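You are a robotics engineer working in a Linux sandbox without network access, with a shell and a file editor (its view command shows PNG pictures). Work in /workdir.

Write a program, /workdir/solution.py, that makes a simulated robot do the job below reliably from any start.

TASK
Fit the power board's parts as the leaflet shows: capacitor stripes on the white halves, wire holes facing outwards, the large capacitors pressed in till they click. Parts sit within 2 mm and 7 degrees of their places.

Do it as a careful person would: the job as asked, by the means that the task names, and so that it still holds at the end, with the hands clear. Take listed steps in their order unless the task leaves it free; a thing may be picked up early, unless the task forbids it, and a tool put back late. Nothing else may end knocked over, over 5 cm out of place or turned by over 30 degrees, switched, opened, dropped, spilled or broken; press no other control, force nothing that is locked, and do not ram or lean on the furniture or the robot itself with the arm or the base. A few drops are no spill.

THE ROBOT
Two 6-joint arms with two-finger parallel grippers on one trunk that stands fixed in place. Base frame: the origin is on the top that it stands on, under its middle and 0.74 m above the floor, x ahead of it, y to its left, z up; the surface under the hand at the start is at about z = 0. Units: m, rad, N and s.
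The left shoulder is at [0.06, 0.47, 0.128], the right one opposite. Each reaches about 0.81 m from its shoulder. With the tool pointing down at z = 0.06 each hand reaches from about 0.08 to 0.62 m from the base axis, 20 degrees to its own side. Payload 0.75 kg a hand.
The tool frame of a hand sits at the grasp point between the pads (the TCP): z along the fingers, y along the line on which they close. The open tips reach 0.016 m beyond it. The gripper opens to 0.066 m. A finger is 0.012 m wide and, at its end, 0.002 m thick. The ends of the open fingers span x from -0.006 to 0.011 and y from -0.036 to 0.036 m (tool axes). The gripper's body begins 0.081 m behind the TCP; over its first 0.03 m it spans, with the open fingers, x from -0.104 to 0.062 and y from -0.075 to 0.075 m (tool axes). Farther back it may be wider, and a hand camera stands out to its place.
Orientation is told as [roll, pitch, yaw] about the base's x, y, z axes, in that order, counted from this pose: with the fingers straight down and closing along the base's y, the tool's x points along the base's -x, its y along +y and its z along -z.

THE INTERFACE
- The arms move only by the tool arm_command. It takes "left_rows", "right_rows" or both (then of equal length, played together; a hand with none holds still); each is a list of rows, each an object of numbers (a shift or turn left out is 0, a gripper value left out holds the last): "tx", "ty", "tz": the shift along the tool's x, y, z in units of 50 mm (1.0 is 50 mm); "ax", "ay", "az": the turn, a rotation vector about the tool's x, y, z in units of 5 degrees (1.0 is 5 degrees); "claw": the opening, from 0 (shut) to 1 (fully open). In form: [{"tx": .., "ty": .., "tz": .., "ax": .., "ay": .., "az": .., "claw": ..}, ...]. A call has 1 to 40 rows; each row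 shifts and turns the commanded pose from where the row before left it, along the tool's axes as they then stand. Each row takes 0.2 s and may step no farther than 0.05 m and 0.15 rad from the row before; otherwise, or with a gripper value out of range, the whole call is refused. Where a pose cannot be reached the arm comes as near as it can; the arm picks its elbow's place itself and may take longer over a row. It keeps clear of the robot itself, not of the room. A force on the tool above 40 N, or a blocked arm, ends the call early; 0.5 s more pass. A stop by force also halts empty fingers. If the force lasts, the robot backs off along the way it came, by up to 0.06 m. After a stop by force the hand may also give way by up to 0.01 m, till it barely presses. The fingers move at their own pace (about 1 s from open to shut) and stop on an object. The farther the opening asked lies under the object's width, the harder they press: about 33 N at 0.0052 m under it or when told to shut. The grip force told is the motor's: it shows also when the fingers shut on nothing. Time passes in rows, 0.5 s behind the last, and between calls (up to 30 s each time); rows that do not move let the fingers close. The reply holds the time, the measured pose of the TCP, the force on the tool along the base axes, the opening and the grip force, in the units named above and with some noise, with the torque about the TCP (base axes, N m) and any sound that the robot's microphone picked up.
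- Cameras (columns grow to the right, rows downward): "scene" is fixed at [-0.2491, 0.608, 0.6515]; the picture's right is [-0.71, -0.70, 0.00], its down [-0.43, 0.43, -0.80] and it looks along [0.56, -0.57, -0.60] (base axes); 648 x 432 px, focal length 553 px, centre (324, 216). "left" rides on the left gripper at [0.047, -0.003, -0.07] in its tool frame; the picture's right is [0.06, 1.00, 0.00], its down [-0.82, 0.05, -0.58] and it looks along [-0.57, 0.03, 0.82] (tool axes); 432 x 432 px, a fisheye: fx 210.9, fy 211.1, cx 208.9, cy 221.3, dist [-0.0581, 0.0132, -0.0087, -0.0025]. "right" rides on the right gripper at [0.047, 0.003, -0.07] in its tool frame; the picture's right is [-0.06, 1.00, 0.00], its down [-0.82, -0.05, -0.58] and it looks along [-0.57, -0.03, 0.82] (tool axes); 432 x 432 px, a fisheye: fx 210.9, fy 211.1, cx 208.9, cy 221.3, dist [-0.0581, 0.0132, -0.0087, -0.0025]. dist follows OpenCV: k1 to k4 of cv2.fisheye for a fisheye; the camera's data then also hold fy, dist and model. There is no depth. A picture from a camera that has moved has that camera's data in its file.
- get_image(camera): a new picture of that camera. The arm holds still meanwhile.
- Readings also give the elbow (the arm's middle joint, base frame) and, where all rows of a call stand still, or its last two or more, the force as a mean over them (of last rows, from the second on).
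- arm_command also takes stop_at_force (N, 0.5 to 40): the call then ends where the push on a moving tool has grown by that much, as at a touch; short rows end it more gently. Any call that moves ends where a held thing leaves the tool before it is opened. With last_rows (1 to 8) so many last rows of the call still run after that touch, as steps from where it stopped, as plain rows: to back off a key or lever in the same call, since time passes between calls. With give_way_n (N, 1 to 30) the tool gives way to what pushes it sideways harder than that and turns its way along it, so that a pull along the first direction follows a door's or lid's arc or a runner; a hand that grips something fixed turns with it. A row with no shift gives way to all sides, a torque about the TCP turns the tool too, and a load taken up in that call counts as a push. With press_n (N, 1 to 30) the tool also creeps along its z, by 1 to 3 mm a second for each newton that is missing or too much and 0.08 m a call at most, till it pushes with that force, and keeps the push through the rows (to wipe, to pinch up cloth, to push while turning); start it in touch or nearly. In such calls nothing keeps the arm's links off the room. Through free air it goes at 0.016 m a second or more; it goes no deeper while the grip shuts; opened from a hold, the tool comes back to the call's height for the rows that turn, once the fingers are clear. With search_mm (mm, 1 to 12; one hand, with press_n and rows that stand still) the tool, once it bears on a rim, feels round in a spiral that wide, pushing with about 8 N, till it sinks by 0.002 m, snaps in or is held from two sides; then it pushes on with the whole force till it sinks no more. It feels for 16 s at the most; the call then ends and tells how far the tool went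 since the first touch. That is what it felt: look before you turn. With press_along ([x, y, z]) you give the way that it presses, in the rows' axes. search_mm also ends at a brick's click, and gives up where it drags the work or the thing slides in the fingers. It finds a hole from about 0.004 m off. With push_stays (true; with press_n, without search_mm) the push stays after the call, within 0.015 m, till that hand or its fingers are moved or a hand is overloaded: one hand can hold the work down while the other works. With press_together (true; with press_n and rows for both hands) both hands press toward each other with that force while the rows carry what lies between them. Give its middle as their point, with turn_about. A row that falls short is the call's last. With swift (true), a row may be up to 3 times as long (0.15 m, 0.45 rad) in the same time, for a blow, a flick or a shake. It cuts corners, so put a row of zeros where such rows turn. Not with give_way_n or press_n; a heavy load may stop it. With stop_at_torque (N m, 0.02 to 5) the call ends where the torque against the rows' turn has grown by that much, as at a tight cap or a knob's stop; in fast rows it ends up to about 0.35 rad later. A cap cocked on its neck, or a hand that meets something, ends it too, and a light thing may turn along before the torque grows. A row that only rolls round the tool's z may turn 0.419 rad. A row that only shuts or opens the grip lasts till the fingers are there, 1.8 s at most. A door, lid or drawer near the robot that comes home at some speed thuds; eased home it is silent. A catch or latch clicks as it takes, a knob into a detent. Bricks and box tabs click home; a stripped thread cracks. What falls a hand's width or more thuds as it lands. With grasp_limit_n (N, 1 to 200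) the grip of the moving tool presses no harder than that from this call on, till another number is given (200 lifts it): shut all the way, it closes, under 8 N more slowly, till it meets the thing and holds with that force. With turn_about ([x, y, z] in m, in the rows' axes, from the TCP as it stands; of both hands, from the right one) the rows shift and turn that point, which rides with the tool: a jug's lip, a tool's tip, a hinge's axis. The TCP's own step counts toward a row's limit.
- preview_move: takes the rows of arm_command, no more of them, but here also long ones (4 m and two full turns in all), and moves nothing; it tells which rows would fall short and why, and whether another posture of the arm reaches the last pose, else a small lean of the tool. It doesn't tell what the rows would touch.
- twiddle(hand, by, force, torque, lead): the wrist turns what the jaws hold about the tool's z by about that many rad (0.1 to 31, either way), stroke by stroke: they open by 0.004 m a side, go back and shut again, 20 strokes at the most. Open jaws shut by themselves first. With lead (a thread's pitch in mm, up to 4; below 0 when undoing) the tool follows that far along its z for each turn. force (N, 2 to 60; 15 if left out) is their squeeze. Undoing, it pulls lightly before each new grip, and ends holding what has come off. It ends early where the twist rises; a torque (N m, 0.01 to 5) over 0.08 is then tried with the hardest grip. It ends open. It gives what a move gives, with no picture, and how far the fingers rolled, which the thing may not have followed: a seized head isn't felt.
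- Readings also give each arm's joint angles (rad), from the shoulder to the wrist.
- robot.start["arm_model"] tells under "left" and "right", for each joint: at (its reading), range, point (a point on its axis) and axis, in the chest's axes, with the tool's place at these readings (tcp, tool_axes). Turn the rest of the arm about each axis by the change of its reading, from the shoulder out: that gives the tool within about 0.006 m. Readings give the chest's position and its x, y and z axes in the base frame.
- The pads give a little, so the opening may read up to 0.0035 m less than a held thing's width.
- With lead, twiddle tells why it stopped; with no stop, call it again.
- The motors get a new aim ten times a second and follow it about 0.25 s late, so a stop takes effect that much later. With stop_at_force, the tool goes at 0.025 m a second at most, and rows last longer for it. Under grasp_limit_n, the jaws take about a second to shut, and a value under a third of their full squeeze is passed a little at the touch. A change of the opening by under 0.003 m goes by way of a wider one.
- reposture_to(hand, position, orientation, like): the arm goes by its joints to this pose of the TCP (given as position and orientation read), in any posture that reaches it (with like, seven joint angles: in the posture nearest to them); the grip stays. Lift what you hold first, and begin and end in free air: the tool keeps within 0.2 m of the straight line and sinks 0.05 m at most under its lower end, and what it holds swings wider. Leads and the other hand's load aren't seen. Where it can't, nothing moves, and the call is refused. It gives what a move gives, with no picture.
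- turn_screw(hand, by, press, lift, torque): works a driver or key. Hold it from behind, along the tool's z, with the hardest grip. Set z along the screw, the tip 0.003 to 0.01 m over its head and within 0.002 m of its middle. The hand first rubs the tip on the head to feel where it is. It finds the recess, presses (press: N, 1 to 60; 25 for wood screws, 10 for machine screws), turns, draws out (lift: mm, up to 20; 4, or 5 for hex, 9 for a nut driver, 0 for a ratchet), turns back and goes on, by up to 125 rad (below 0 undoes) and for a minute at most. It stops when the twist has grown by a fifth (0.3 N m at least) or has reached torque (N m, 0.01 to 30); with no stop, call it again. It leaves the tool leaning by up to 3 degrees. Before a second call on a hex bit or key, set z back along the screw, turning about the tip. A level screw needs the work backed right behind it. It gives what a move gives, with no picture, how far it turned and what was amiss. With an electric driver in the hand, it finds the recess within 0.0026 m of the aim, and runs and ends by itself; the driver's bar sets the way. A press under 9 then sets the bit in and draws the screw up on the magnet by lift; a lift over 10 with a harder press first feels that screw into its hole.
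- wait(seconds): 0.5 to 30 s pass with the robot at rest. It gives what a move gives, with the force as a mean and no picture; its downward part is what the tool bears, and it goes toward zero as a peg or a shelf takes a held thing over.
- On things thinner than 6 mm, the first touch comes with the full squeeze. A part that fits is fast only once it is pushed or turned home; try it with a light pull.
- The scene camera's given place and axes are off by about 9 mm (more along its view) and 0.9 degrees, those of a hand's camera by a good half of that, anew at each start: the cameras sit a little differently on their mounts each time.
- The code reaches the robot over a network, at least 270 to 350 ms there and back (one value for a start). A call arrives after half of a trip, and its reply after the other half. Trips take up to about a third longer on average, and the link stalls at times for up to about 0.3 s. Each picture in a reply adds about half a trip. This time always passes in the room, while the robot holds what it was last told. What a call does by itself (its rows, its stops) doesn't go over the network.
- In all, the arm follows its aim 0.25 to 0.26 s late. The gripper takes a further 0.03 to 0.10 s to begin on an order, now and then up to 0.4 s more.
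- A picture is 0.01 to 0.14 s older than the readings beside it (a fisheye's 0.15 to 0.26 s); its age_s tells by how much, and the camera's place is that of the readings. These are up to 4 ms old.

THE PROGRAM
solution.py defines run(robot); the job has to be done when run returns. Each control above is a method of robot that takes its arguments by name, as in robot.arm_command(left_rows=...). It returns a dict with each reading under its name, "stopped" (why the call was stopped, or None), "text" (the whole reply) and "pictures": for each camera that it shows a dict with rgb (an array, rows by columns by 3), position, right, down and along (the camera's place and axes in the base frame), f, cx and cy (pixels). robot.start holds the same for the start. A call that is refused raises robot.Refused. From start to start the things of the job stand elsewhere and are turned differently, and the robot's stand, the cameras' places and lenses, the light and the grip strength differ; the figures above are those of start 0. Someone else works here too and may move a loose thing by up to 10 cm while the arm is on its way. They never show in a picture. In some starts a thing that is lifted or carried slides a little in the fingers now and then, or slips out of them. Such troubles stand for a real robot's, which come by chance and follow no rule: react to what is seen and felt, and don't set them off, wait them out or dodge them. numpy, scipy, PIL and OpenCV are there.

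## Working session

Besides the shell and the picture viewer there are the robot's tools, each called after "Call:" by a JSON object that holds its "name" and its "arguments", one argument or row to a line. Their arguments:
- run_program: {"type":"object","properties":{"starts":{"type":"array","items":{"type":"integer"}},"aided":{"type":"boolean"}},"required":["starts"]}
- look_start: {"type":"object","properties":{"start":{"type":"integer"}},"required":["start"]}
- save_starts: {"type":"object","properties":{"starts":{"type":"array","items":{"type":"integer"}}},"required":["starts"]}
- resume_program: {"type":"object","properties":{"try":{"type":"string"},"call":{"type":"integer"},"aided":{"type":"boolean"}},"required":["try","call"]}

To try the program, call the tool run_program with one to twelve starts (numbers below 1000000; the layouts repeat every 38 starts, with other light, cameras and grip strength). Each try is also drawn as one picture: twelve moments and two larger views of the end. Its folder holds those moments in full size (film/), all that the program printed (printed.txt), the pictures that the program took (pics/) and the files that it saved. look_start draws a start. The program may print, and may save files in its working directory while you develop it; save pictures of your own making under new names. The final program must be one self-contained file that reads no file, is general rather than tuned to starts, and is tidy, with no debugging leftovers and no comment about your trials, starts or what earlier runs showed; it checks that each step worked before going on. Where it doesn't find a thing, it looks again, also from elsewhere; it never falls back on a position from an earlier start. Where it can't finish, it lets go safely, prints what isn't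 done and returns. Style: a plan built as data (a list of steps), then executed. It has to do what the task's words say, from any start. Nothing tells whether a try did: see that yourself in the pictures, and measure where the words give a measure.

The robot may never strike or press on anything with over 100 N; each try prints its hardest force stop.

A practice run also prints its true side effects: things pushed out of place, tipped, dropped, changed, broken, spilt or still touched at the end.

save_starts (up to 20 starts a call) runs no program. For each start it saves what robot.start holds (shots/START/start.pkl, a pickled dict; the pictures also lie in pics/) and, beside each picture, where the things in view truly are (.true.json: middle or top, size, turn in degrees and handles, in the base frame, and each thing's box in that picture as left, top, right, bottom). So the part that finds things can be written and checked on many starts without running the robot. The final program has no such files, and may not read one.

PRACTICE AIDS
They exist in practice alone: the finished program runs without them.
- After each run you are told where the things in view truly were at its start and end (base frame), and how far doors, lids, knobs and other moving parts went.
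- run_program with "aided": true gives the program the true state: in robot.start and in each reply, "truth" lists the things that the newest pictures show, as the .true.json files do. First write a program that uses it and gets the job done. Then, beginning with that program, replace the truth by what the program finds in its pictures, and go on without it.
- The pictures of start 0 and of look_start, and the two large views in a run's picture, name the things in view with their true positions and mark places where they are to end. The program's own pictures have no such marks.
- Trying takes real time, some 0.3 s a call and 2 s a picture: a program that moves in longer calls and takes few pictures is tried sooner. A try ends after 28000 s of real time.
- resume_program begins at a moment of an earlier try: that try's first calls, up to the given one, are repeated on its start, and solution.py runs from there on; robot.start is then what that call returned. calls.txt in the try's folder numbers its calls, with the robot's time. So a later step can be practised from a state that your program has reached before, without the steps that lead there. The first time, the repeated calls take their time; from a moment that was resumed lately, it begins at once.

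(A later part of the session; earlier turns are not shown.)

```bash
cd /workdir; cat src/47_fit.py src/50_survey.py
```

```text
# ---------------------------------------------------------------- fitting models to pictures

DIRECTIONS = 8
TELLING = np.array([telling for _, _, telling in COLOURS.values()])


def likeness(tint, colour, lenience=1):
    """How well each pixel matches a colour, from 0 to 1."""
    mean, scatter = np.array(COLOURS[colour][:2], np.float32)
    away = (((tint - mean) / (scatter * lenience)) ** 2).sum(-1)
    return 1 / (1 + away * away * away / 20)


def turns(vectors):
    """The rotation matrices of many rotation vectors."""
    angle = np.maximum(np.linalg.norm(vectors, axis=-1), 1e-9)[:, None, None]
    K = np.cross(AXES, vectors[:, None]) / angle
    return AXES + np.sin(angle) * K + (1 - np.cos(angle)) * K @ K


def slopes(image):
    return cv2.Scharr(image, -1, 1, 0) / 32, cv2.Scharr(image, -1, 0, 1) / 32


def crests(strength, across, level, least, allowed=True):
    """Where a strength peaks across its line: x, y, the normal, and a weight from 0 to 1."""
    least = np.maximum(least * level, 2.2 * np.percentile(strength, 30))
    y, x = np.nonzero((strength > least) & allowed)
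    normal = np.c_[np.cos(across[y, x]), np.sin(across[y, x])]
    places, peak = np.c_[x, y], strength[y, x]
    before, after = sample(strength, places - normal), sample(strength, places + normal)
    places = places + normal * ((before - after) / np.minimum(before - 2 * peak + after, -1e-9) / 2)[:, None]
    return np.c_[places, normal, peak ** 2 / (peak ** 2 + (1.5 * least[y, x]) ** 2)][(peak >= before) & (peak > after)]


def edges_and_lines(rgb):
    """A picture's edge points and the points of its thin lines, as crests tells them."""
    level = cv2.GaussianBlur(rgb.mean(-1), (0, 0), 2) + 30
    gx, gy = slopes(cv2.GaussianBlur(rgb, (0, 0), 0.9))
    xx, xy, yy = ((a * b).mean(-1) for a, b in ((gx, gx), (gx, gy), (gy, gy)))
    edges = crests(np.sqrt((xx + yy + np.hypot(xx - yy, 2 * xy)) / 2), np.arctan2(2 * xy, xx - yy) / 2, level, 0.01)
    gx, gy = slopes(cv2.GaussianBlur(rgb.mean(-1), (0, 0), 1.1))
    (xx, xy), (_, yy) = slopes(gx), slopes(gy)
    bend = (abs(xx + yy) + np.hypot(xx - yy, 2 * xy)) / 2
    across = np.arctan2(2 * xy, xx - yy) / 2 + np.pi / 2 * (xx + yy < 0)
    return edges, crests(bend, across, level, 0.003, np.hypot(gx, gy) < 1.3 * bend)


class Glimpse:
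    """The piece of a picture around one place, redrawn without the lens' bend, with its features and colours.

    All is told in one frame: that of the room, or that of a tool. The picture may have slid
    by about `slide`. If it is `swayed`, its camera shares an unknown shift with other glimpses.
    Colours need `lenience` where the hand shades them or the board tints them.
    """

    def __init__(self, view, centre, radius, slide, frame=np.eye(4), swayed=False, blockers=Solids(), lenience=1):
        camera = inverse(frame) @ view.pose
        self.eye, self.sway, self.slide = camera[:3, 3], swayed * frame[:3, :3].T, slide
        self.distance = np.linalg.norm(centre - self.eye)
        along = (centre - self.eye) / self.distance
        right = unit(np.cross(camera[:3, 1], along))
        self.axes = np.stack([right, np.cross(along, right), along], 1)
        self.focal = 1.25 * view.focal[0]
        self.half = int(min(self.focal * radius / self.distance, 170))
        grid = np.arange(-self.half, self.half + 1) / self.focal
        rays = unit(np.stack(np.broadcast_arrays(grid, grid[:, None], 1.0), -1)) @ self.axes.T
        uv = view.pixels(self.eye + rays, camera).astype(np.float32)
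        self.rgb = cv2.remap(view.rgb.astype(np.float32), uv, None, cv2.INTER_CUBIC).clip(0, 255)
        tint = tints(cv2.GaussianBlur(self.rgb, (0, 0), 0.8), view.grey)
        self.matches = np.stack([telling * likeness(tint, colour, lenience) + likeness(tint, colour, max(lenience, 1.5)) - 1
                                 for colour, telling in zip(COLOURS, TELLING.tolist())])
        coarse = rays[::3, ::3]
        blockers = (view.blockers + blockers).at(inverse(frame))
        depth = blockers.in_cone(self.eye, along, 1.5 * self.half / self.focal).first_hit(self.eye, coarse.reshape(-1, 3))
        depth = np.minimum(depth.reshape(coarse.shape[:2]), 9) * view.shows(uv[::3, ::3])
        depth[[0, -1]] = depth[:, [0, -1]] = 0
        self.depth = cv2.erode(depth, np.ones((2, 2)), anchor=(0, 0)) / MM
        edges, lines = edges_and_lines(self.rgb)
        self.features = np.vstack([[[1e4, 1e4, 1, 0, 0]], edges, lines]).astype(np.float32)
        self.nearest = np.stack(self._lookups(edges, 1) + self._lookups(lines, 1 + len(edges)))

    def _lookups(self, features, first):
        """For each direction and pixel, the number of the nearest feature that runs about that way."""
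        size, maps = 2 * self.half + 1, []
        x, y = np.rint(features[:, :2]).clip(0, size - 1).astype(int).T
        for angle in np.arange(DIRECTIONS) * np.pi / DIRECTIONS:
            chosen = np.nonzero(abs(features[:, 2:4] @ [np.cos(angle), np.sin(angle)]) > np.cos(27 * DEG))[0]
            numbers = np.zeros((size, size), np.int32)
            numbers[y[chosen], x[chosen]] = chosen + first
            labels = cv2.distanceTransformWithLabels((numbers == 0).astype(np.uint8), cv2.DIST_L2, 3,
                                                     labelType=cv2.DIST_LABEL_PIXEL)[1]
            maps.append(np.r_[0, numbers[numbers > 0]].astype(np.int32)[labels])
        return maps

    def closeness(self, reach):
        """For each direction and pixel, how near and strong a feature is, from 0 to 1."""
        x, y, _, _, weight = self.features.T
        steps = np.arange(2 * self.half + 1, dtype=np.float32)
        squared = (x[self.nearest] - steps) ** 2 + (y[self.nearest] - steps[:, None]) ** 2
        return weight[self.nearest] / (1 + squared / reach ** 2) ** 2

    def project(self, X):
        """The pixels of points in the view's axes (mm), and whether nothing blocks them."""
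        uv = X[..., :2] * (self.focal / np.maximum(X[..., 2:], 1)) + self.half
        cells = uv.clip(0, 2 * self.half).astype(int) // 3
        return uv, self.depth[cells[..., 1], cells[..., 0]] > np.sqrt((X * X).sum(-1)) - 1.5

    def edge_points(self, model, R, eyes):
        """The edge points in sight, for the model's turns into this view and the eye's places in the model's
        frame: the guess's number, the place, the pixel, the normal, the lookup, the length and the sort."""
        points, directions, lengths, sorts, seen = model.outline(eyes)
        X = (points - eyes[:, None]) @ R.transpose(0, 2, 1)
        uv, free = self.project(X)
        h, n = np.nonzero(seen & free)
        X, T, sorts = X[h, n], (directions.astype(np.float32) @ R.transpose(0, 2, 1))[h, n], sorts[h, n]
        run = T[:, :2] - X[:, :2] / X[:, 2:] * T[:, 2:]
        short = np.hypot(run[:, 0], run[:, 1]) + 1e-6
        normal = np.c_[-run[:, 1], run[:, 0]] / short[:, None]
        sector = np.rint(np.arctan2(normal[:, 1], normal[:, 0]) * DIRECTIONS / np.pi).astype(int) % DIRECTIONS
        return h, X, uv[h, n], normal, sector + DIRECTIONS * (sorts == PIN), lengths[n] * short * self.focal / X[:, 2], sorts

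    def pair(self, uv, normal, lookup):
        """Pairs edge points with features: the miss across the edge, the whole distance, and a weight."""
        x, y = np.rint(uv).astype(int).T
        feature = self.features[self.nearest[lookup, y, x]]
        way = feature[:, :2] - uv
        miss = (way * normal).sum(1)
        distance = np.maximum(abs(miss), np.hypot(way[:, 0], way[:, 1]) - 0.8)
        return miss, distance, feature[:, 4] * (normal * feature[:, 2:4]).sum(1) ** 8

    def surface_points(self, model, R, eyes):
        """The surface points in sight: the guess's number, the pixel, the colour and the area."""
        points, normals, areas, colours = model.faces
        facing = eyes @ normals.T - (points * normals).sum(1)
        h, n = np.nonzero(facing > 0)
        ways = eyes[h] - points[n]
        X = -np.einsum("pij,pj->pi", R[h], ways)
        uv, free = self.project(X)
        free &= ~model.covered(points[n], ways)
        h, n = h[free], n[free]
        return h, uv[free], colours[n], areas[n] * facing[h, n] * self.focal ** 2 / X[free, 2] ** 3


class Fits:
    """Many guesses at one part's pose, which are drawn towards the edges in some glimpses.

    A guess has these unknowns: a turn and a shift, the cameras' common sway, and each picture's slide.
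    """

    AREA_WORTH = 0.12
    SCANT = 100.0
    PULL = np.array([0.5, 1.0, 1.0, 1.5])
    WORTH = np.array([0.8, 1.0, 1.5, 3.0])
    EXPECTED = np.array([0.25, 0.4, 0.35, 0.15])

    def __init__(self, kind, glimpses, R, centre, doubt, sway=2 * MM):
        """Doubt tells how far the turns about and the shifts along the frame's axes may be off."""
        self.kind, self.glimpses, self.R = kind, glimpses, np.array(R, float).reshape(-1, 3, 3)
        count = len(self.R)
        others = np.r_[[sway] * 3, np.repeat([glimpse.slide for glimpse in glimpses], 2)]
        self.firmness = np.c_[np.broadcast_to(doubt, (count, 6)), np.tile(others, (count, 1))] ** -2.0
        self.centre, self.strayed = np.broadcast_to(centre, (count, 3)).copy(), np.zeros_like(self.firmness)
        self.bonus, self.score, self.share = np.zeros((3, count))

    def keep(self, index):
        for name in ("R", "centre", "firmness", "strayed", "bonus", "score", "share"):
            setattr(self, name, getattr(self, name)[index])
        return self

    def vary(self, changes):
        """Replaces each guess by copies of it that are turned in their own axes."""
        count = len(self.R)
        self.keep(np.repeat(np.arange(count), len(changes)))
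        self.R = self.R @ np.tile(changes, (count, 1, 1))
        return self

    def shake(self, copies, angle, distance):
        """Replaces each guess by itself and by copies that are a little off, as far as the doubts allow.

        Swayed cameras go along with the shift in z, since they can't tell it from their own.
        """
        count = len(self.R)
        self.keep(np.repeat(np.arange(count), copies))
        spread = np.minimum(np.r_[[angle] * 3, np.ones(3) * distance], self.firmness[:, :6] ** -0.5)
        steps = np.random.default_rng(0).normal(size=spread.shape) * spread * (np.arange(count * copies) % copies > 0)[:, None]
        self.strayed[:, 9:] *= ~steps.any(1)[:, None]
        return self._move(np.c_[steps, steps[:, 5:] * self.glimpses[-1].sway[2], 0 * self.strayed[:, 9:]])

    def _move(self, steps):
        self.R, self.centre, self.strayed = turns(steps[:, :3]) @ self.R, self.centre + steps[:, 3:6], self.strayed + steps
        return self

    def pose(self, i=0):
        return pose(self.R[i], self.centre[i] - self.R[i] @ self.kind.middle)

    def stance(self, number):
        """The guesses as one glimpse sees them: model, turns and the eye's places in the model's frame (mm)."""
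        glimpse, slid = self.glimpses[number], self.strayed[:, 9 + 2 * number:11 + 2 * number]
        way = glimpse.eye + self.strayed[:, 6:9] @ glimpse.sway.T - slid @ glimpse.axes[:, :2].T - self.centre
        eyes = (np.einsum("hij,hi->hj", self.R, way) + self.kind.middle) / MM
        return self.kind.model, (glimpse.axes.T @ self.R).astype(np.float32), eyes.astype(np.float32)

    def scan(self, shifts, count):
        """Moves each guess by the one of these shifts that suits it best, and keeps that many guesses."""
        guesses = len(self.R)
        score = self.bonus[:, None] - ((self.strayed[:, None, 3:6] + shifts) ** 2 * self.firmness[:, None, 3:6]).sum(-1)
        for number, glimpse in enumerate(self.glimpses):
            slid = np.rint(shifts @ glimpse.axes[:, :2] * glimpse.focal / glimpse.distance).astype(int)
            rim = abs(slid).max() + 1
            maps = np.concatenate([glimpse.closeness(4.0 * 0.14 / glimpse.distance), glimpse.matches])
            maps = np.pad(maps, ((0, 0), (rim, rim), (rim, rim)))
            steps = np.array([1, maps.shape[2]])
            h, _, uv, _, lookup, length, sort = glimpse.edge_points(*self.stance(number))
            g, spots, colour, area = glimpse.surface_points(*self.stance(number))
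            score -= np.bincount(h, length * (self.WORTH * self.EXPECTED)[sort], guesses)[:, None]
            places = (np.rint(np.vstack([uv, spots])).astype(int) + rim) @ steps + np.r_[lookup, colour + 2 * DIRECTIONS] * maps[0].size
            worth = np.r_[length * self.WORTH[sort], area * self.AREA_WORTH].astype(np.float32)
            table = csr_array((worth, (np.r_[h, g], places)), (guesses, maps.size))
            score += np.stack([table @ np.roll(maps.ravel(), -step) for step in slid @ steps], 1)
        steps = np.zeros_like(self.strayed)
        steps[:, 3:6] = shifts[score.argmax(1)]
        return self._move(steps).keep(np.argsort(-score.max(1))[:count])

    def draw(self, *reaches):
        """One step for each reach: the distance in pixels up to which a feature pulls."""
        count, size = self.strayed.shape
        damping = np.diag(np.r_[[0.25] * 3, [0.006] * (size - 3)] ** -2.0)
        for reach in reaches:
            A, b = self.firmness[:, :, None] * np.eye(size), -self.firmness * self.strayed
            for number, glimpse in enumerate(self.glimpses):
                model, R, eyes = self.stance(number)
                h, X, uv, normal, lookup, length, sort = glimpse.edge_points(model, R, eyes)
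                miss, distance, weight = glimpse.pair(uv, normal, lookup)
                slope = np.c_[normal, -(normal * X[:, :2]).sum(1) / X[:, 2]] * (glimpse.focal / X[:, 2:] / MM)
                lever = X * MM - np.einsum("hij,hj->hi", R, self.kind.middle - eyes * MM)[h]
                push, twist = slope @ glimpse.axes.T, np.cross(lever, slope) @ glimpse.axes.T
                weight = weight * length * self.PULL[sort] / (1 + (distance / reach) ** 2) ** 2
                rows = np.zeros((count, np.bincount(h, minlength=1).max() + 1, 12))
                rows[h, np.arange(len(h)) - np.searchsorted(h, h)] = (
                    np.c_[twist, push, -push @ glimpse.sway, slope[:, :2], miss] * (np.sqrt(weight / 6) / max(reach / 2, 0.6))[:, None])
                product, used = rows.transpose(0, 2, 1) @ rows, np.r_[:9, 9 + 2 * number:11 + 2 * number]
                A[:, used[:, None], used] += product[:, :11, :11]
                b[:, used] += product[:, :11, 11]
            self._move(np.linalg.solve(A + damping, b[..., None])[..., 0])
        return self

    def rank(self, reach, count):
        """Scores the guesses and keeps that many of the best, leaving out those that are alike."""
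        score, most = self.bonus - (self.firmness * self.strayed ** 2).sum(1), self.SCANT
        for number, glimpse in enumerate(self.glimpses):
            h, _, uv, normal, lookup, length, sort = glimpse.edge_points(*self.stance(number))
            _, distance, weight = glimpse.pair(uv, normal, lookup)
            found, length = weight * np.exp(-(distance / reach) ** 2), length * self.WORTH[sort]
            score = score + np.bincount(h, length * (found - self.EXPECTED[sort]), len(score))
            most = most + np.bincount(h, length * (1 - self.EXPECTED[sort]), len(score))
            h, uv, colour, area = glimpse.surface_points(*self.stance(number))
            x, y = np.rint(uv).astype(int).T
            score = score + self.AREA_WORTH * np.bincount(h, area * glimpse.matches[colour, y, x], len(score))
            most = most + self.AREA_WORTH * np.bincount(h, area * TELLING[colour], len(score))
        self.score, self.share, kept = score, score / most, []
        for i in np.argsort(-score):
            turned, away = np.einsum("hij,ij->h", self.R[kept], self.R[i]), abs(self.centre[kept] - self.centre[i])
            if not ((turned > 2.98) & (away.max(1, initial=0) < 0.002)).any():
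                kept.append(i)
            if len(kept) == count:
                break
        return self.keep(kept)


# ---------------------------------------------------------------- finding things on the table

BLOCK_TOP = 0.012
FAINT, SURE = 0.03, 0.22
HALF_TURNS = np.array([AXES, rz(np.pi), rx(np.pi), ry(np.pi)])
SPINS = np.array([flip @ spin for flip in HALF_TURNS[::2] for spin in ROUND])
FLAT = np.array([spin @ R for R in (AXES, rx(np.pi), *(r(a * DEG) for r in (rx, ry) for a in (90, -90))) for spin in ROUND])
ASLANT = np.array([heading @ ry(tilt * DEG) @ spin
                   for spin in ROUND[:12:2] for tilt in (20, 45, 70, 90) for heading in ROUND[::2]])
HOLDER = (box((-120, 120), (-72, 72), (-22, 0.5)) + box((-120, -98), (-72, 72), (0, 6)) + box((98, 120), (-72, 72), (0, 6)))
STAND = prism(rectangle((0, 195), (-211, 211), 0), rectangle((128, 195), (-211, 211), 267))

# The colours by which the parts stand out from the table.
SIGNS = {
    ("yellow",): ["film capacitor"],
    ("sky",): ["screw terminal"],
    ("blue",): ["transformer"],
    ("purple",): ["small capacitor"],
    ("bright",): ["power relay"],
    ("black", "copper"): ["buzzer", "choke", "heat sink", "large capacitor"],
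}


def alike(name):
    """The kinds that have the same colour as this one."""
    return next(names for names in SIGNS.values() if name in names)


def speck(point):
    return box((0, 1), (0, 1), (7, 8)).at(shift(*point[:2]))


def disc(radius, step, axes=(0, 1)):
    """Shifts that fill a disc in the plane of two axes."""
    steps = np.arange(-round(radius / step), round(radius / step) + 1) * step
    return np.array([(a, b) for a in steps for b in steps if np.hypot(a, b) < radius + step / 2]) @ AXES[list(axes)]


def fit_resting(kind, glimpses, centre, floors):
    """The likeliest pose of a part that lies, stands or leans near a point."""
    R = FLAT[np.r_[0, 24, 96:120]] if kind.round else FLAT
    upright = R[R[:, 2, 2] > 0.9]
    sunk = [floor for floor in floors if floor > 0]
    heights = [floor + kind.lowest(R) for floor in floors] + [np.full(len(upright), floor + kind.middle[2]) for floor in sunk]
    R, heights = np.vstack([R] * len(floors) + [upright] * len(sunk)), np.concatenate(heights)
    flat = Fits(kind, glimpses, R, centre * [1, 1, 0] + heights[:, None] * UP, [0.02, 0.02, 0.5, 0.01, 0.01, 0.0007])
    flat.bonus = -20.0 * (R[:, 2, 2] < -0.9)
    flat.scan(disc(0.012, 0.002), 30).draw(3, 2).scan(disc(0.0045, 0.0015), 20).draw(2, 1.5).rank(1.5, 6)
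    if kind.round:
        flat.vary(ROUND).draw(3, 2).rank(1.5, 10)
    flat.shake(4, 0.08, 0.0015).draw(2, 1.5, 1.2, 1).rank(1, 8)
    if flat.share[0] < -0.03:
        return flat
    R = ASLANT[:36] if kind.round else ASLANT
    aslant = Fits(kind, glimpses, R, centre * [1, 1, 0] + (min(floors) + kind.lowest(R))[:, None] * UP, [0.5] * 3 + [0.01, 0.01, 0.004])
    aslant.scan(disc(0.012, 0.002), 30).draw(5, 3, 2).scan(disc(0.0045, 0.0015), 20).draw(3, 2).rank(1.8, 3)
    aslant.vary(SPINS if kind.round else CUBE)
    aslant.bonus = -40.0 * (aslant.R[:, 2, 2] < -0.3)
    aslant.draw(3, 2).rank(1.5, 6).shake(5, 0.08, 0.002).draw(2.5, 1.5, 1.2, 1).rank(1, 8)
    return aslant if aslant.score[0] > 1.12 * abs(flat.score[0]) + 5 else flat


def fit_held(kind, glimpses, guess):
    """The likeliest pose of a part between the pads, in the tool's frame. It may have slid, or be the other way round."""
    swings = np.array([ry(angle * DEG) @ guess[:3, :3] for angle in (0, -12, 12, -25, 25, -45, 45, 90)])
    fits = Fits(kind, glimpses, swings, moved(guess, kind.middle) * [1, 0, 1], [0.1, 0.2, 0.1, 0.005, 0.0007, 0.006])
    fits.vary(HALF_TURNS[::2] if kind.round else HALF_TURNS).shake(2, 0, 0)
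    fits.strayed[:, 6:9] = np.random.default_rng(0).normal(size=(len(fits.R), 3)) * 0.0015
    fits.scan(disc(0.008, 0.002, (0, 2)), 24).draw(6, 4, 3, 2).rank(1.8, 2)
    for ways in (SPINS[::2], ROUND) if kind.round else (HALF_TURNS, HALF_TURNS[:2]):
        fits.vary(ways).draw(4, 3, 2).rank(1.5, 3).shake(14, 0.07, (0.001, 0.001, 0.0035)).draw(5, 3, 2, 1.5).rank(1.2, 2)
    return fits.shake(8, 0.04, (0.0005, 0.0005, 0.0015)).draw(3, 2, 1.5, 1.2, 1, 0.8).rank(1, 4)


class Mosaic:
    """The table from above, put together from pictures on a level plane."""

    STEP = 0.0025
    XS, YS = np.arange(-0.08, 0.7, STEP), np.arange(-0.68, 0.58, STEP)

    def __init__(self, views, height):
        self.points = np.stack(np.broadcast_arrays(self.XS[:, None], self.YS, height), -1)
        self.views = views
        colours, weights = np.zeros(self.points.shape), np.zeros(self.points.shape[:2])
        for view in views:
            near = np.linalg.norm(self.points - view.pose[:3, 3], axis=-1) < 0.42
            points = self.points[near]
            weight = view.worth(points)
            colours[near] += weight[:, None] * sample(view.rgb.astype(np.float32), view.pixels(points)) / view.grey
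            weights[near] += weight
        self.seen = weights > 0.1
        colours = np.where(self.seen[..., None], colours / np.maximum(weights, 0.1)[..., None], 1)
        self.tint = tints(140 * colours, np.full(3, 140.0)).astype(np.float32)

    def blocks(self, colour):
        """The pose and half sizes (mm) of each big rectangle of a colour."""
        mask = cv2.morphologyEx((likeness(self.tint, colour) > 0.5).astype(np.uint8), cv2.MORPH_OPEN, np.ones((5, 5)))
        mask = cv2.morphologyEx(mask, cv2.MORPH_CLOSE, np.ones((3, 3)))
        for outline in cv2.findContours(mask, cv2.RETR_EXTERNAL, cv2.CHAIN_APPROX_SIMPLE)[0]:
            if cv2.contourArea(outline) * self.STEP ** 2 > 0.006:
                (x, y), sizes, angle = cv2.minAreaRect(np.ascontiguousarray(outline[..., ::-1]))
                middle = (self.XS[0] + x * self.STEP, self.YS[0] + y * self.STEP, 0)
                yield pose(rz(angle * DEG), middle), np.array(sizes) * self.STEP / MM / 2 + 1

    def stands(self):
        """The poses of the leaflets' stands, found by the edges of their pale feet."""
        light = cv2.GaussianBlur(self.tint[..., 0], (0, 0), 1)
        pale = cv2.dilate(light * (abs(self.tint[..., 1]) < 0.12), np.ones((7, 7))) > 0.12
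        dy, dx = (np.clip(g, -0.05, 0.05) * cv2.erode(self.seen.astype(np.float32), np.ones((5, 5))) * pale for g in slopes(light))
        yaws, scores = np.arange(-6, 6.1, 0.5) * DEG, []
        for yaw in yaws:
            front, sides = np.zeros((2, 181, 181), np.float32)
            corners = np.array([(0.12, -0.21, 0), (0, -0.21, 0), (0, 0.21, 0), (0.12, 0.21, 0)]) @ rz(yaw).T
            ends = np.rint(corners[:, 1::-1] / self.STEP + 90).astype(int).tolist()
            for kernel, i, value in ((sides, 0, 1), (front, 1, 1), (sides, 2, -1)):
                cv2.line(kernel, ends[i], ends[i + 1], value)
            scores.append(sum(cv2.filter2D(g, -1, k, borderType=cv2.BORDER_CONSTANT) for g, k in ((dx, front), (dy, sides))))
        scores = np.array(scores) * ((self.XS > 0.42) & (self.XS < 0.62))[:, None]
        while scores.max() > 2:
            k, i, j = np.unravel_index(scores.argmax(), scores.shape)
            yield pose(rz(yaws[k]), (self.XS[i], self.YS[j], 0))
            scores[..., abs(self.YS - self.YS[j]) < 0.48] = 0

    def sign(self, colours):
        """How much each place looks like one of these colours. All that isn't pink amid pink counts as black."""
        signs = [likeness(self.tint, colour) for colour in colours]
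        if "black" in colours:
            pink = cv2.GaussianBlur(likeness(self.tint, "pink"), (0, 0), 0.7)
            signs.append(cv2.morphologyEx(pink, cv2.MORPH_BLACKHAT, np.ones((15, 15))))
        return cv2.morphologyEx(np.max(signs, 0), cv2.MORPH_TOPHAT, np.ones((27, 27)))

    def oddness(self):
        """How much each place differs from its surroundings, whatever its colour."""
        total, weights, small = 0, 0.1, np.ones((3, 3))
        for view in self.views:
            rgb, weight = sample(view.rgb, view.pixels(self.points)), np.sqrt(view.worth(self.points))
            tint = tints(rgb, view.grey)
            unlike = np.linalg.norm((tint - tints(cv2.medianBlur(rgb, 25), view.grey)) / (0.35, 0.15, 0.15), axis=-1)
            odd = cv2.morphologyEx(np.minimum(unlike, 1) * (1 - likeness(tint, "pink")), cv2.MORPH_OPEN, small)
            total, weights = total + weight * odd, weights + weight
        return cv2.morphologyEx(total / weights, cv2.MORPH_OPEN, small)

    def peaks(self, sign):
        """The points at which a sign is strong, and stronger than round about."""
        sign = cv2.GaussianBlur(sign, (0, 0), 2)
        return self.points[(sign == cv2.dilate(sign, np.ones((11, 11)))) & (sign > 0.4)]


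def find_fixtures(views):
    """The parts' blocks, and the solid things on which no part of this job lies."""
    mosaic = Mosaic(views, BLOCK_TOP)
    blocks = together(box((-a, a), (-b, b), (0, 12)).at(M) for M, (a, b) in mosaic.blocks("pink"))
    foreign = together(STAND.at(M) for M in Mosaic(views, 0.003).stands())
    for M, (a, b) in mosaic.blocks("steel blue"):
        foreign += (box((-a, a), (-b, b), (0, 12)) + box((12 - a, a - 12), (12 - b, b - 12), (0, 42))).at(M)
    return blocks, foreign


def best_views(views, point, count):
    """Good pictures of a point that look from different sides."""
    worth = np.array([view.worth(point[None])[0] for view in views])
    sights = unit(np.array([point - view.pose[:3, 3] for view in views]))
    chosen = []
    while len(chosen) < count and worth.max() > 0.5:
        chosen.append(views[worth.argmax()])
        worth = worth * np.minimum(np.arccos(np.minimum(sights @ sights[worth.argmax()], 1)) / 0.5, 1) ** 2
    return chosen


def identify(views, point, names, floors, blockers=Solids()):
    """The part near a point: the likeliest of these kinds, with the odds of each."""
    glimpses = [Glimpse(view, point, 0.046, MM, blockers=blockers, lenience=1 + (floors == [BOARD_TOP])) for view in views]
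    options = [fit_resting(KINDS[name], glimpses, point, floors) for name in names]
    best = max(options, key=lambda fits: fits.score[0] * abs(fits.share[0]))
    part = Part(best.kind, best.pose())
    part.odds = {fits.kind.name: fits.share[0] * (1 if fits is best else 0.7) for fits in options}
    return part


def find_parts(views, wanted, floors_at, solid):
    """All that may be one of the wanted parts (a count for each kind). If too few show by their colours, all odd spots are tried.

    floors_at tells the heights on which a part may lie at a point. No part reaches into what is solid.
    """
    def options_at(points, names):
        sights = ((best_views(views, point, 3), point) for point in points if names and floors_at(point))
        parts = (identify(chosen, point, names, floors_at(point)) for chosen, point in sights if chosen)
        return [part for part in parts if part.certainty > FAINT and floors_at(part.centre)
                and column(4, (-1, 1)).at(shift(*part.centre)).gap(solid) > 0]

    def distinct(options):
        kept = []
        for part in sorted(options, key=lambda part: -part.certainty * np.sqrt(part.kind.radius)):
            if part.solids().gap(together(other.solids() for other in kept)) > -0.004:
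                kept.append(part)
        return kept

    low, high = Mosaic(views, 0.014), Mosaic(views, 0.027)
    found = distinct(part for colours, names in SIGNS.items() for part in options_at(
        low.peaks(np.maximum(low.sign(colours), high.sign(colours))), [name for name in names if name in wanted]))
    clear = [part for part in found if part.certainty > SURE]
    missing = [name for name, count in wanted.items() if sum(part.kind.name == name for part in clear) < count]
    taken = together(part.solids() for part in clear)
    odd = [point for point in low.peaks(low.oddness()) if taken.gap(speck(point)) > 0.008] if missing else []
    found = distinct(found + options_at(odd, missing))
    least = {name: 0.55 * sorted([0.0] * 9 + [part.odds.get(name, 0) for part in found])[-max(count, 1)]
             for name, count in wanted.items()}
    return [part for part in found if any(odds > least[name] for name, odds in part.odds.items())]
```

```bash
cd /workdir; cat src/62_bench.py src/60_cell.py src/46_kinds.py
```

```text
# ---------------------------------------------------------------- looking round

# Yaw, pitch and roll (degrees), distance and aim beside the board's middle (m), for the right arm.
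CALIBRATION_POSES = [(150, 20, 0, 0.09, 0, -0.04), (110, -10, 15, 0.11, 0, 0.02), (70, 25, -20, 0.1, -0.02, -0.04),
                     (30, -15, 20, 0.09, 0.02, 0), (0, 10, 0, 0.13, 0, -0.03), (20, 30, 10, 0.08, 0, -0.05),
                     (-80, 0, 35, 0.1, 0, -0.03)]
# Points that spread over each arm's half of the table, for the left arm.
SURVEY_POINTS = [(0.34, 0.08), (0.48, 0.08), (0.48, 0.24), (0.48, 0.4), (0.34, 0.42), (0.34, 0.24),
                 (0.2, 0.36), (0.2, 0.22), (0.06, 0.24), (0.12, 0.08)]
WORK_AREA = box((-50, 680), (-440, 565), (-10, 100))


class Bench(Cell):
    """Finds the board, the fixtures and the parts."""

    def __init__(self, robot):
        super().__init__(robot)
        self.calibration, self.pattern, self.board_in_doubt = None, None, False
        self.blocks, self.foreign = Solids(), Solids()
        self.survey_shifts = itertools.cycle([(0, 0), (0.06, -0.06), (-0.05, 0.06)])

    @property
    def board(self):
        return self.calibration.board

    def move_board(self, board):
        """Notes a new pose of the board, with its holder and the parts in it."""
        for part in self.parts:
            if part.fitted:
                part.pose = board @ inverse(self.board) @ part.pose
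        self.calibration.board = board
        self.screens = HOLDER.at(board) + self.blocks + self.foreign
        self.fixtures = self.screens + BEYOND

    def track_board(self, view):
        """Makes sure from a hand's picture that the board is where it was, and follows small shifts."""
        held = self.solids(view.arm).at(view.arm.here())
        board, agreed = self.pattern.refine(view, self.board, self.solids() + held)
        if agreed < 0.52:
            self.board_in_doubt = True
            raise Trouble("the board does not show where it was")
        self.move_board(board)

    def find_board(self):
        """Looks for the board anew, from above and from changing sides."""
        arm, views = next(arm for arm in self.arms[::-1] if not self.held(arm)), []
        for _ in range(4):
            before = self.board
            view = self.look_at(arm, before[:3, 3], 0.21, views)
            if view:
                views.append(view)
                board, agreed = self.pattern.search(view, before, self.solids())
                if agreed > 0.4:
                    self.move_board(board)
                    if agreed > 0.52 and apart(before, board)[0] < 0.01:
                        self.board_in_doubt = False
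                        return
        raise Trouble("the board was not found again")

    def board_aims(self):
        """Points at which to look for the board, the likeliest first."""
        if self.calibration:
            return [self.board[:3, 3]] * 4
        guesses = board_guesses(View(self.robot.get_image(camera="scene")["pictures"]["scene"]))
        return [M[:3, 3] for M in guesses[:1]] + [(x, y, BOARD_TOP) for x in (0.25, 0.36) for y in (0, 0.12, -0.12)]

    def sight_board(self, arm):
        """Takes pictures till one shows the board's holes."""
        aims, shun = self.board_aims(), []
        for _ in range(10):
            view = self.look_at(arm, aims[0], 0.19, shun) if aims else None
            guesses = board_guesses(view) if view else []
            for guess in guesses:
                calibration = self.calibration or Calibration(self.arms, guess)
                if calibration.add(view, 0.06 if self.calibration else 0.02):
                    self.calibration = calibration
                    return
            aims, shun = [M[:3, 3] for M in guesses[:1]] + aims[1:], shun[-1:] + [view] * bool(view)
        raise Trouble(f"the {arm.side} camera did not find the board")

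    def calibration_postures(self, arm):
        """Postures that show the board from many sides. The tool leans where the board is far."""
        for yaw, pitch, roll, distance, dx, dy in CALIBRATION_POSES:
            for lean in (0, 8, 16, 24):
                R = rx(arm.sign * lean * DEG) @ pointing(arm.sign * yaw * DEG, pitch * DEG, arm.sign * roll * DEG)
                point = self.board[:3, 3] + (dx, arm.sign * dy, 0) - R @ ry(-27 * DEG) @ UP * distance
                q = arm.reach(pose(R, np.maximum(point, (-1, -1, 0.085))))
                if q is not None and clearance(arm, q, self.carried(arm), self.scenery()) > -0.006:
                    yield q
                    break

    def calibrate(self):
        """Learns the board's pose and the arms' errors from views of the board."""
        for arm in self.arms:
            self.park(arm)
        for arm in self.arms:
            self.sight_board(arm)
            count = 1
            for q in self.calibration_postures(arm):
                self.travel(arm, q, rest=3)
                count += self.calibration.add(self.look(arm), 0.03 if count < 2 else 0.014)
            self.park(arm)
            if count < 3:
                raise Trouble(f"the {arm.side} camera saw too little of the board")
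        self.pattern = BoardPattern(self.calibration.views(), self.board)

    def floors_at(self, point):
        """The heights on which a part may lie at a point: none where it can't be one of this job's."""
        here = speck(point)
        mounts = column(62, (0, 90)) + together(
            (column(110, (-128, 0)) + box((-250, 0), (-106, 106), (-128, 0))).at(shift(*arm.shoulder)) for arm in self.arms)
        if WORK_AREA.gap(here) > 0 or (self.foreign + mounts).gap(here) < -0.002:
            return []
        rooms = {BLOCK_TOP: self.blocks.gap(here), BOARD_TOP: HOLDER.at(self.board).gap(here)}
        beneath = [height for height, room in rooms.items() if room < (0.018 if height == BLOCK_TOP else 0.012)]
        reach = abs(moved(inverse(self.board), point)[:2]) - (0.1, 0.05)
        return beneath if reach.max() < 0 else [0.0] + beneath

    def pictures_of(self, points, distance):
        views = [self.look_at(self.nearest_arm((x, y, 0)), (x, y, 0), distance) for x, y in points]
        return [view for view in views if view]

    def survey(self):
        """Looks over the whole table for the fixtures and the loose parts, from other places each time."""
        views, points = [], np.add(SURVEY_POINTS, next(self.survey_shifts))
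        for arm in self.arms:
            views += self.pictures_of(points * (1, SIDE[arm.side]), 0.24)
            self.park(arm)
        if not self.blocks.corners.size:
            self.blocks, self.foreign = find_fixtures(views)
            self.move_board(self.board)
            for view in views:
                view.block(self.screens)
        holder = HOLDER.at(self.board)
        self.renew(views, list(KINDS), lambda point: holder.gap(speck(point)) > -0.002)

    def search(self, name, point):
        """Looks round a point for the parts that look like one kind."""
        steps = np.array([(0, 0), (0.08, 0), (0, 0.08), (-0.08, 0), (0, -0.08)])
        views = self.pictures_of(np.clip(point[:2] + steps, (0.05, -0.4), (0.55, 0.5)), 0.2)
        self.renew(views, alike(name), lambda other: np.linalg.norm((other - point)[:2]) < 0.18)

    def renew(self, views, names, covered):
        """Replaces the loose parts of these kinds in a region by those that the pictures show."""
        self.parts = [part for part in self.parts if not (part.loose and part.kind.name in names and covered(part.centre))]
        known, holder = self.solids(), HOLDER.at(self.board)
        wanted = Counter(name for name, *_ in LEAFLET if name in names) - Counter(
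            part.kind.name for part in self.parts if part.certainty > SURE)

        def floors_at(point):
            return covered(point) and known.gap(speck(point)) > 0 and self.floors_at(point)

        for part in find_parts(views, {name: wanted[name] for name in names}, floors_at, known + holder + self.foreign):
            if part.certainty > SURE or holder.gap(speck(part.centre)) > -0.002:
                self.parts.append(part)

    def examine(self, part):
        """Takes a close look at what may be a part, and notes what is there instead of it."""
        self.parts.remove(part)
        neighbours, point = self.solids(), part.centre
        self.parts.append(part)
        views = []
        for _ in range(2):
            views += filter(None, [self.look_at(self.nearest_arm(point), point, 0.14, views)])
        self.parts.remove(part)
        if views:
            found = identify(views, point, alike(part.kind.name), self.floors_at(point) or [0.0], neighbours)
            if found.certainty > SURE:
                found.odds = {found.kind.name: found.certainty}
                self.parts.append(found)
                return found
        return None

    def locate(self, name, wanted):
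        """A loose part of a kind of which so many are left: one on the board, else the leftmost. It looks ever wider."""
        def precedence(part):
            return self.floors_at(part.centre) == [BOARD_TOP], part.centre[1]

        lost = []
        for widen in (lambda: [self.search(name, point) for point in lost], self.survey, None):
            while hopes := sorted((part for part in self.parts if part.loose and part.odds.get(name, 0) > FAINT),
                                  key=lambda part: -part.odds[name]):
                part = max([part for part in hopes[:wanted] if part.odds[name] > SURE] or hopes[:1], key=precedence)
                found = self.examine(part)
                if found and found.kind.name == name:
                    return found
                if not found and part.certainty > SURE:
                    lost.append(part.centre)
            if widen:
                widen()
        raise Trouble(f"no {name} was found")


# ---------------------------------------------------------------- the two arms in the room

def leaning(tilt, azimuth):
    """The turn that tips the upright by tilt towards an azimuth."""
    return rz(azimuth) @ ry(tilt) @ rz(-azimuth)


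SIGHT = ry(-10 * DEG) @ UP
LOOKS = [(tilt, leaning(tilt * DEG, azimuth * DEG) @ pointing(yaw * DEG))
         for tilt in (0, 15, 30, 45) for azimuth in range(0, 360 if tilt else 1, 45) for yaw in range(0, 360, 45)]
UNSEEN = (prism(rectangle((430, 800), (-800, 300), 0), rectangle((625, 800), (-800, 300), 270))
          + box((-100, 900), (-500, 600), (0, 55)))


class Cell:
    """Both arms, and what is known of the things around them."""

    def __init__(self, robot):
        self.robot, self.arms = robot, []
        self.arms += [Arm(side, robot, self.arms) for side in SIDE]
        self.fixtures, self.screens = UNSEEN + BEYOND, Solids()
        self.parts = []

    def other(self, arm):
        return self.arms[1 - self.arms.index(arm)]

    def held(self, *arms):
        """The part that one of these arms holds, or None."""
        return next((part for part in self.parts if part.holder in arms), None)

    def solids(self, holder=None, without=None):
        """The parts that an arm holds, or else those that no arm holds."""
        return together(part.solids() for part in self.parts if part.holder is holder and part is not without)

    def scenery(self, without=None):
        return TABLE + POST + self.fixtures + self.solids(None, without)

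    def carried(self, arm, opening=0.0):
        return hand(max(opening, arm.opening)) + self.solids(arm)

    def body(self, arm):
        return together(arm.bodies(arm.at, self.carried(arm))) + arm.base

    def look(self, arm):
        """A picture from an arm's camera, with the robot and the fixtures known to block its sight."""
        view, other = arm.look(), self.other(arm)
        view.block((fingers(arm.opening) + PALM[[0, 2, 3]]).at(arm.here()) + arm.bodies(arm.at, Solids())[1])
        view.block(together(other.bodies(other.at, hand(other.opening))) + arm.base + other.base + POST + self.screens)
        return view

    def go(self, arm, goal, opening=None, rest=0):
        """Takes an arm to a posture if there is a clear way, and tells whether there was."""
        obstacles = self.scenery() + self.body(self.other(arm))
        cramped = opening and min(clearance(arm, arm.at, self.carried(arm, opening), obstacles), arm.leeway(arm.at, opening)) < 0.003
        early = None if cramped else opening
        way = find_way(arm, goal, arm.opening if early is None else early, self.carried(arm, early or 0.0), obstacles)
        if way:
            arm.follow(way, early, rest)
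            if arm.aim_guessed:
                arm.take_aim(arm.aim)
            if cramped:
                arm.grip(opening)
        return bool(way)

    def travel(self, arm, goal, opening=None, rest=0):
        """Takes an arm to a posture by a clear way. The other one makes room, unless it holds a part."""
        if goal is None:
            raise Trouble(f"the {arm.side} arm does not reach far enough")
        other = self.other(arm)
        stays = self.held(other) or self.is_parked(other)
        room = clearance(arm, goal, self.carried(arm, opening or 0.0), self.body(other))
        if (stays or room > 0.05) and self.go(arm, goal, opening, rest):
            return
        self.park(arm if stays else other)
        if not self.go(arm, goal, opening, rest):
            raise Trouble(f"no clear way for the {arm.side} arm")

    @staticmethod
    def parking(arm):
        return arm.joints(pose(pointing(), (0.27, 0.37 * SIDE[arm.side], 0.2)))

    def is_parked(self, arm):
        return effort(arm.at, self.parking(arm)) < 0.2

    def park(self, arm):
        for mover in (arm, self.other(arm), arm):
            if not self.is_parked(arm) and not self.is_parked(mover):
                self.go(mover, self.parking(mover))
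        if not self.is_parked(arm):
            raise Trouble(f"no clear way back for the {arm.side} arm")

    def viewpoints(self, arm, target, distance, shun=()):
        """Free postures that show a point to an arm's camera from above, but unlike the shunned views."""
        options, before = [], [unit(target - view.pose[:3, 3]) for view in shun]
        for tilt, R in LOOKS:
            sight = R @ SIGHT
            q = arm.reach(pose(R, target - sight * distance - R @ arm.mount[:3, 3]), FULL_OPENING)
            if q is not None:
                alike = sum(max(0.0, 45 - np.arccos(min(sight @ d, 1.0)) / DEG) for d in before)
                options.append((effort(arm.at, q) + 3 * np.arccos(-sight[2]) ** 2 + 0.02 * tilt + 0.15 * alike, q))
        scenery, carried = self.scenery(), self.carried(arm, FULL_OPENING)
        for _, q in sorted(options, key=lambda option: option[0]):
            if clearance(arm, q, carried, scenery) > 0.012:
                yield q

    def look_at(self, arm, target, distance, shun=()):
        """A picture of a point from about that far, taken with the fingers wide open, or None."""
        for farther in (1, 1.3):
            for q in self.viewpoints(arm, np.array(target), distance * farther, shun):
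                self.travel(arm, q, FULL_OPENING, rest=2)
                return self.look(arm)
        return None

    def nearest_arm(self, point):
        return min(self.arms, key=lambda arm: np.linalg.norm(arm.shoulder - point))

UNPOLARISED = ("film capacitor", "buzzer", "choke")


class Kind:
    """One sort of part. Its frame lies in the middle of its underside, with the pins along -z."""

    def __init__(self, name):
        self.name, self.pins = name, pin_points(name)
        self.model = MODELS[name].pins(PINS[name])
        self.round = not self.model.boxes
        self.turns = (0, 180) if name in UNPOLARISED else (0,)
        corners = np.array([[(-r, r), (-r, r), z] for r, *z in self.model.drums] + self.model.boxes)
        low, high = corners[..., 0].min(0), corners[..., 1].max(0)
        self.size, self.middle = (high - low) * MM, (high + low) / 2 * MM
        self.radius = np.linalg.norm(self.size) / 2
        self.shoulder = self.size[2] if self.round else self.model.boxes[0][2, 1] * MM
        spans = [(self.pins[:, i].min() / MM - 0.7, self.pins[:, i].max() / MM + 0.7) for i in (0, 1)]
        self.body = column(high[0], (0, high[2])) if self.round else box(*zip(low, high))
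        self.solids = self.body + box(*spans, (-PIN_LENGTH, 0))

    def grips(self):
        """The spins of the lines along which fingers may close on it, each with how far aside from its middle."""
        if self.name == "heat sink":
            return [(0, 0.0), (90, -0.0135), (90, 0.0135)]
        return [(spin, 0.0) for spin in range(0, 180, 30 if self.round else 90)]

    def lowest(self, R):
        """How far the part reaches below its middle in each of these turns."""
        up = R[:, 2]
        reach = abs(up) @ self.size / 2
        if self.round:
            reach = np.hypot(up[:, 0], up[:, 1]) * self.size[0] / 2 + abs(up[:, 2]) * self.size[2] / 2
        return np.maximum(reach, (up @ (self.middle + UP * PIN_DEPTH - self.pins).T).max(1))


KINDS = {name: Kind(name) for name in MODELS}


class Part:
    """A part with its pose: in the room, or in the tool frame of the arm that holds it."""

    def __init__(self, kind, pose):
        self.kind, self.pose, self.odds = kind, pose, {kind.name: 1.0}
        self.holder, self.fitted = None, False
        self.width, self.measured, self.passes, self.troubles = 0.0, False, 0, 0

    @property
    def loose(self):
        return not self.holder and not self.fitted

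    @property
    def foot(self):
        """The height of its lowest point."""
        return self.centre[2] - self.kind.lowest(self.pose[None, :3, :3])[0]

    @property
    def certainty(self):
        return self.odds[self.kind.name]

    @property
    def centre(self):
        return moved(self.pose, self.kind.middle)

    def solids(self):
        return self.kind.solids.at(self.pose)
```

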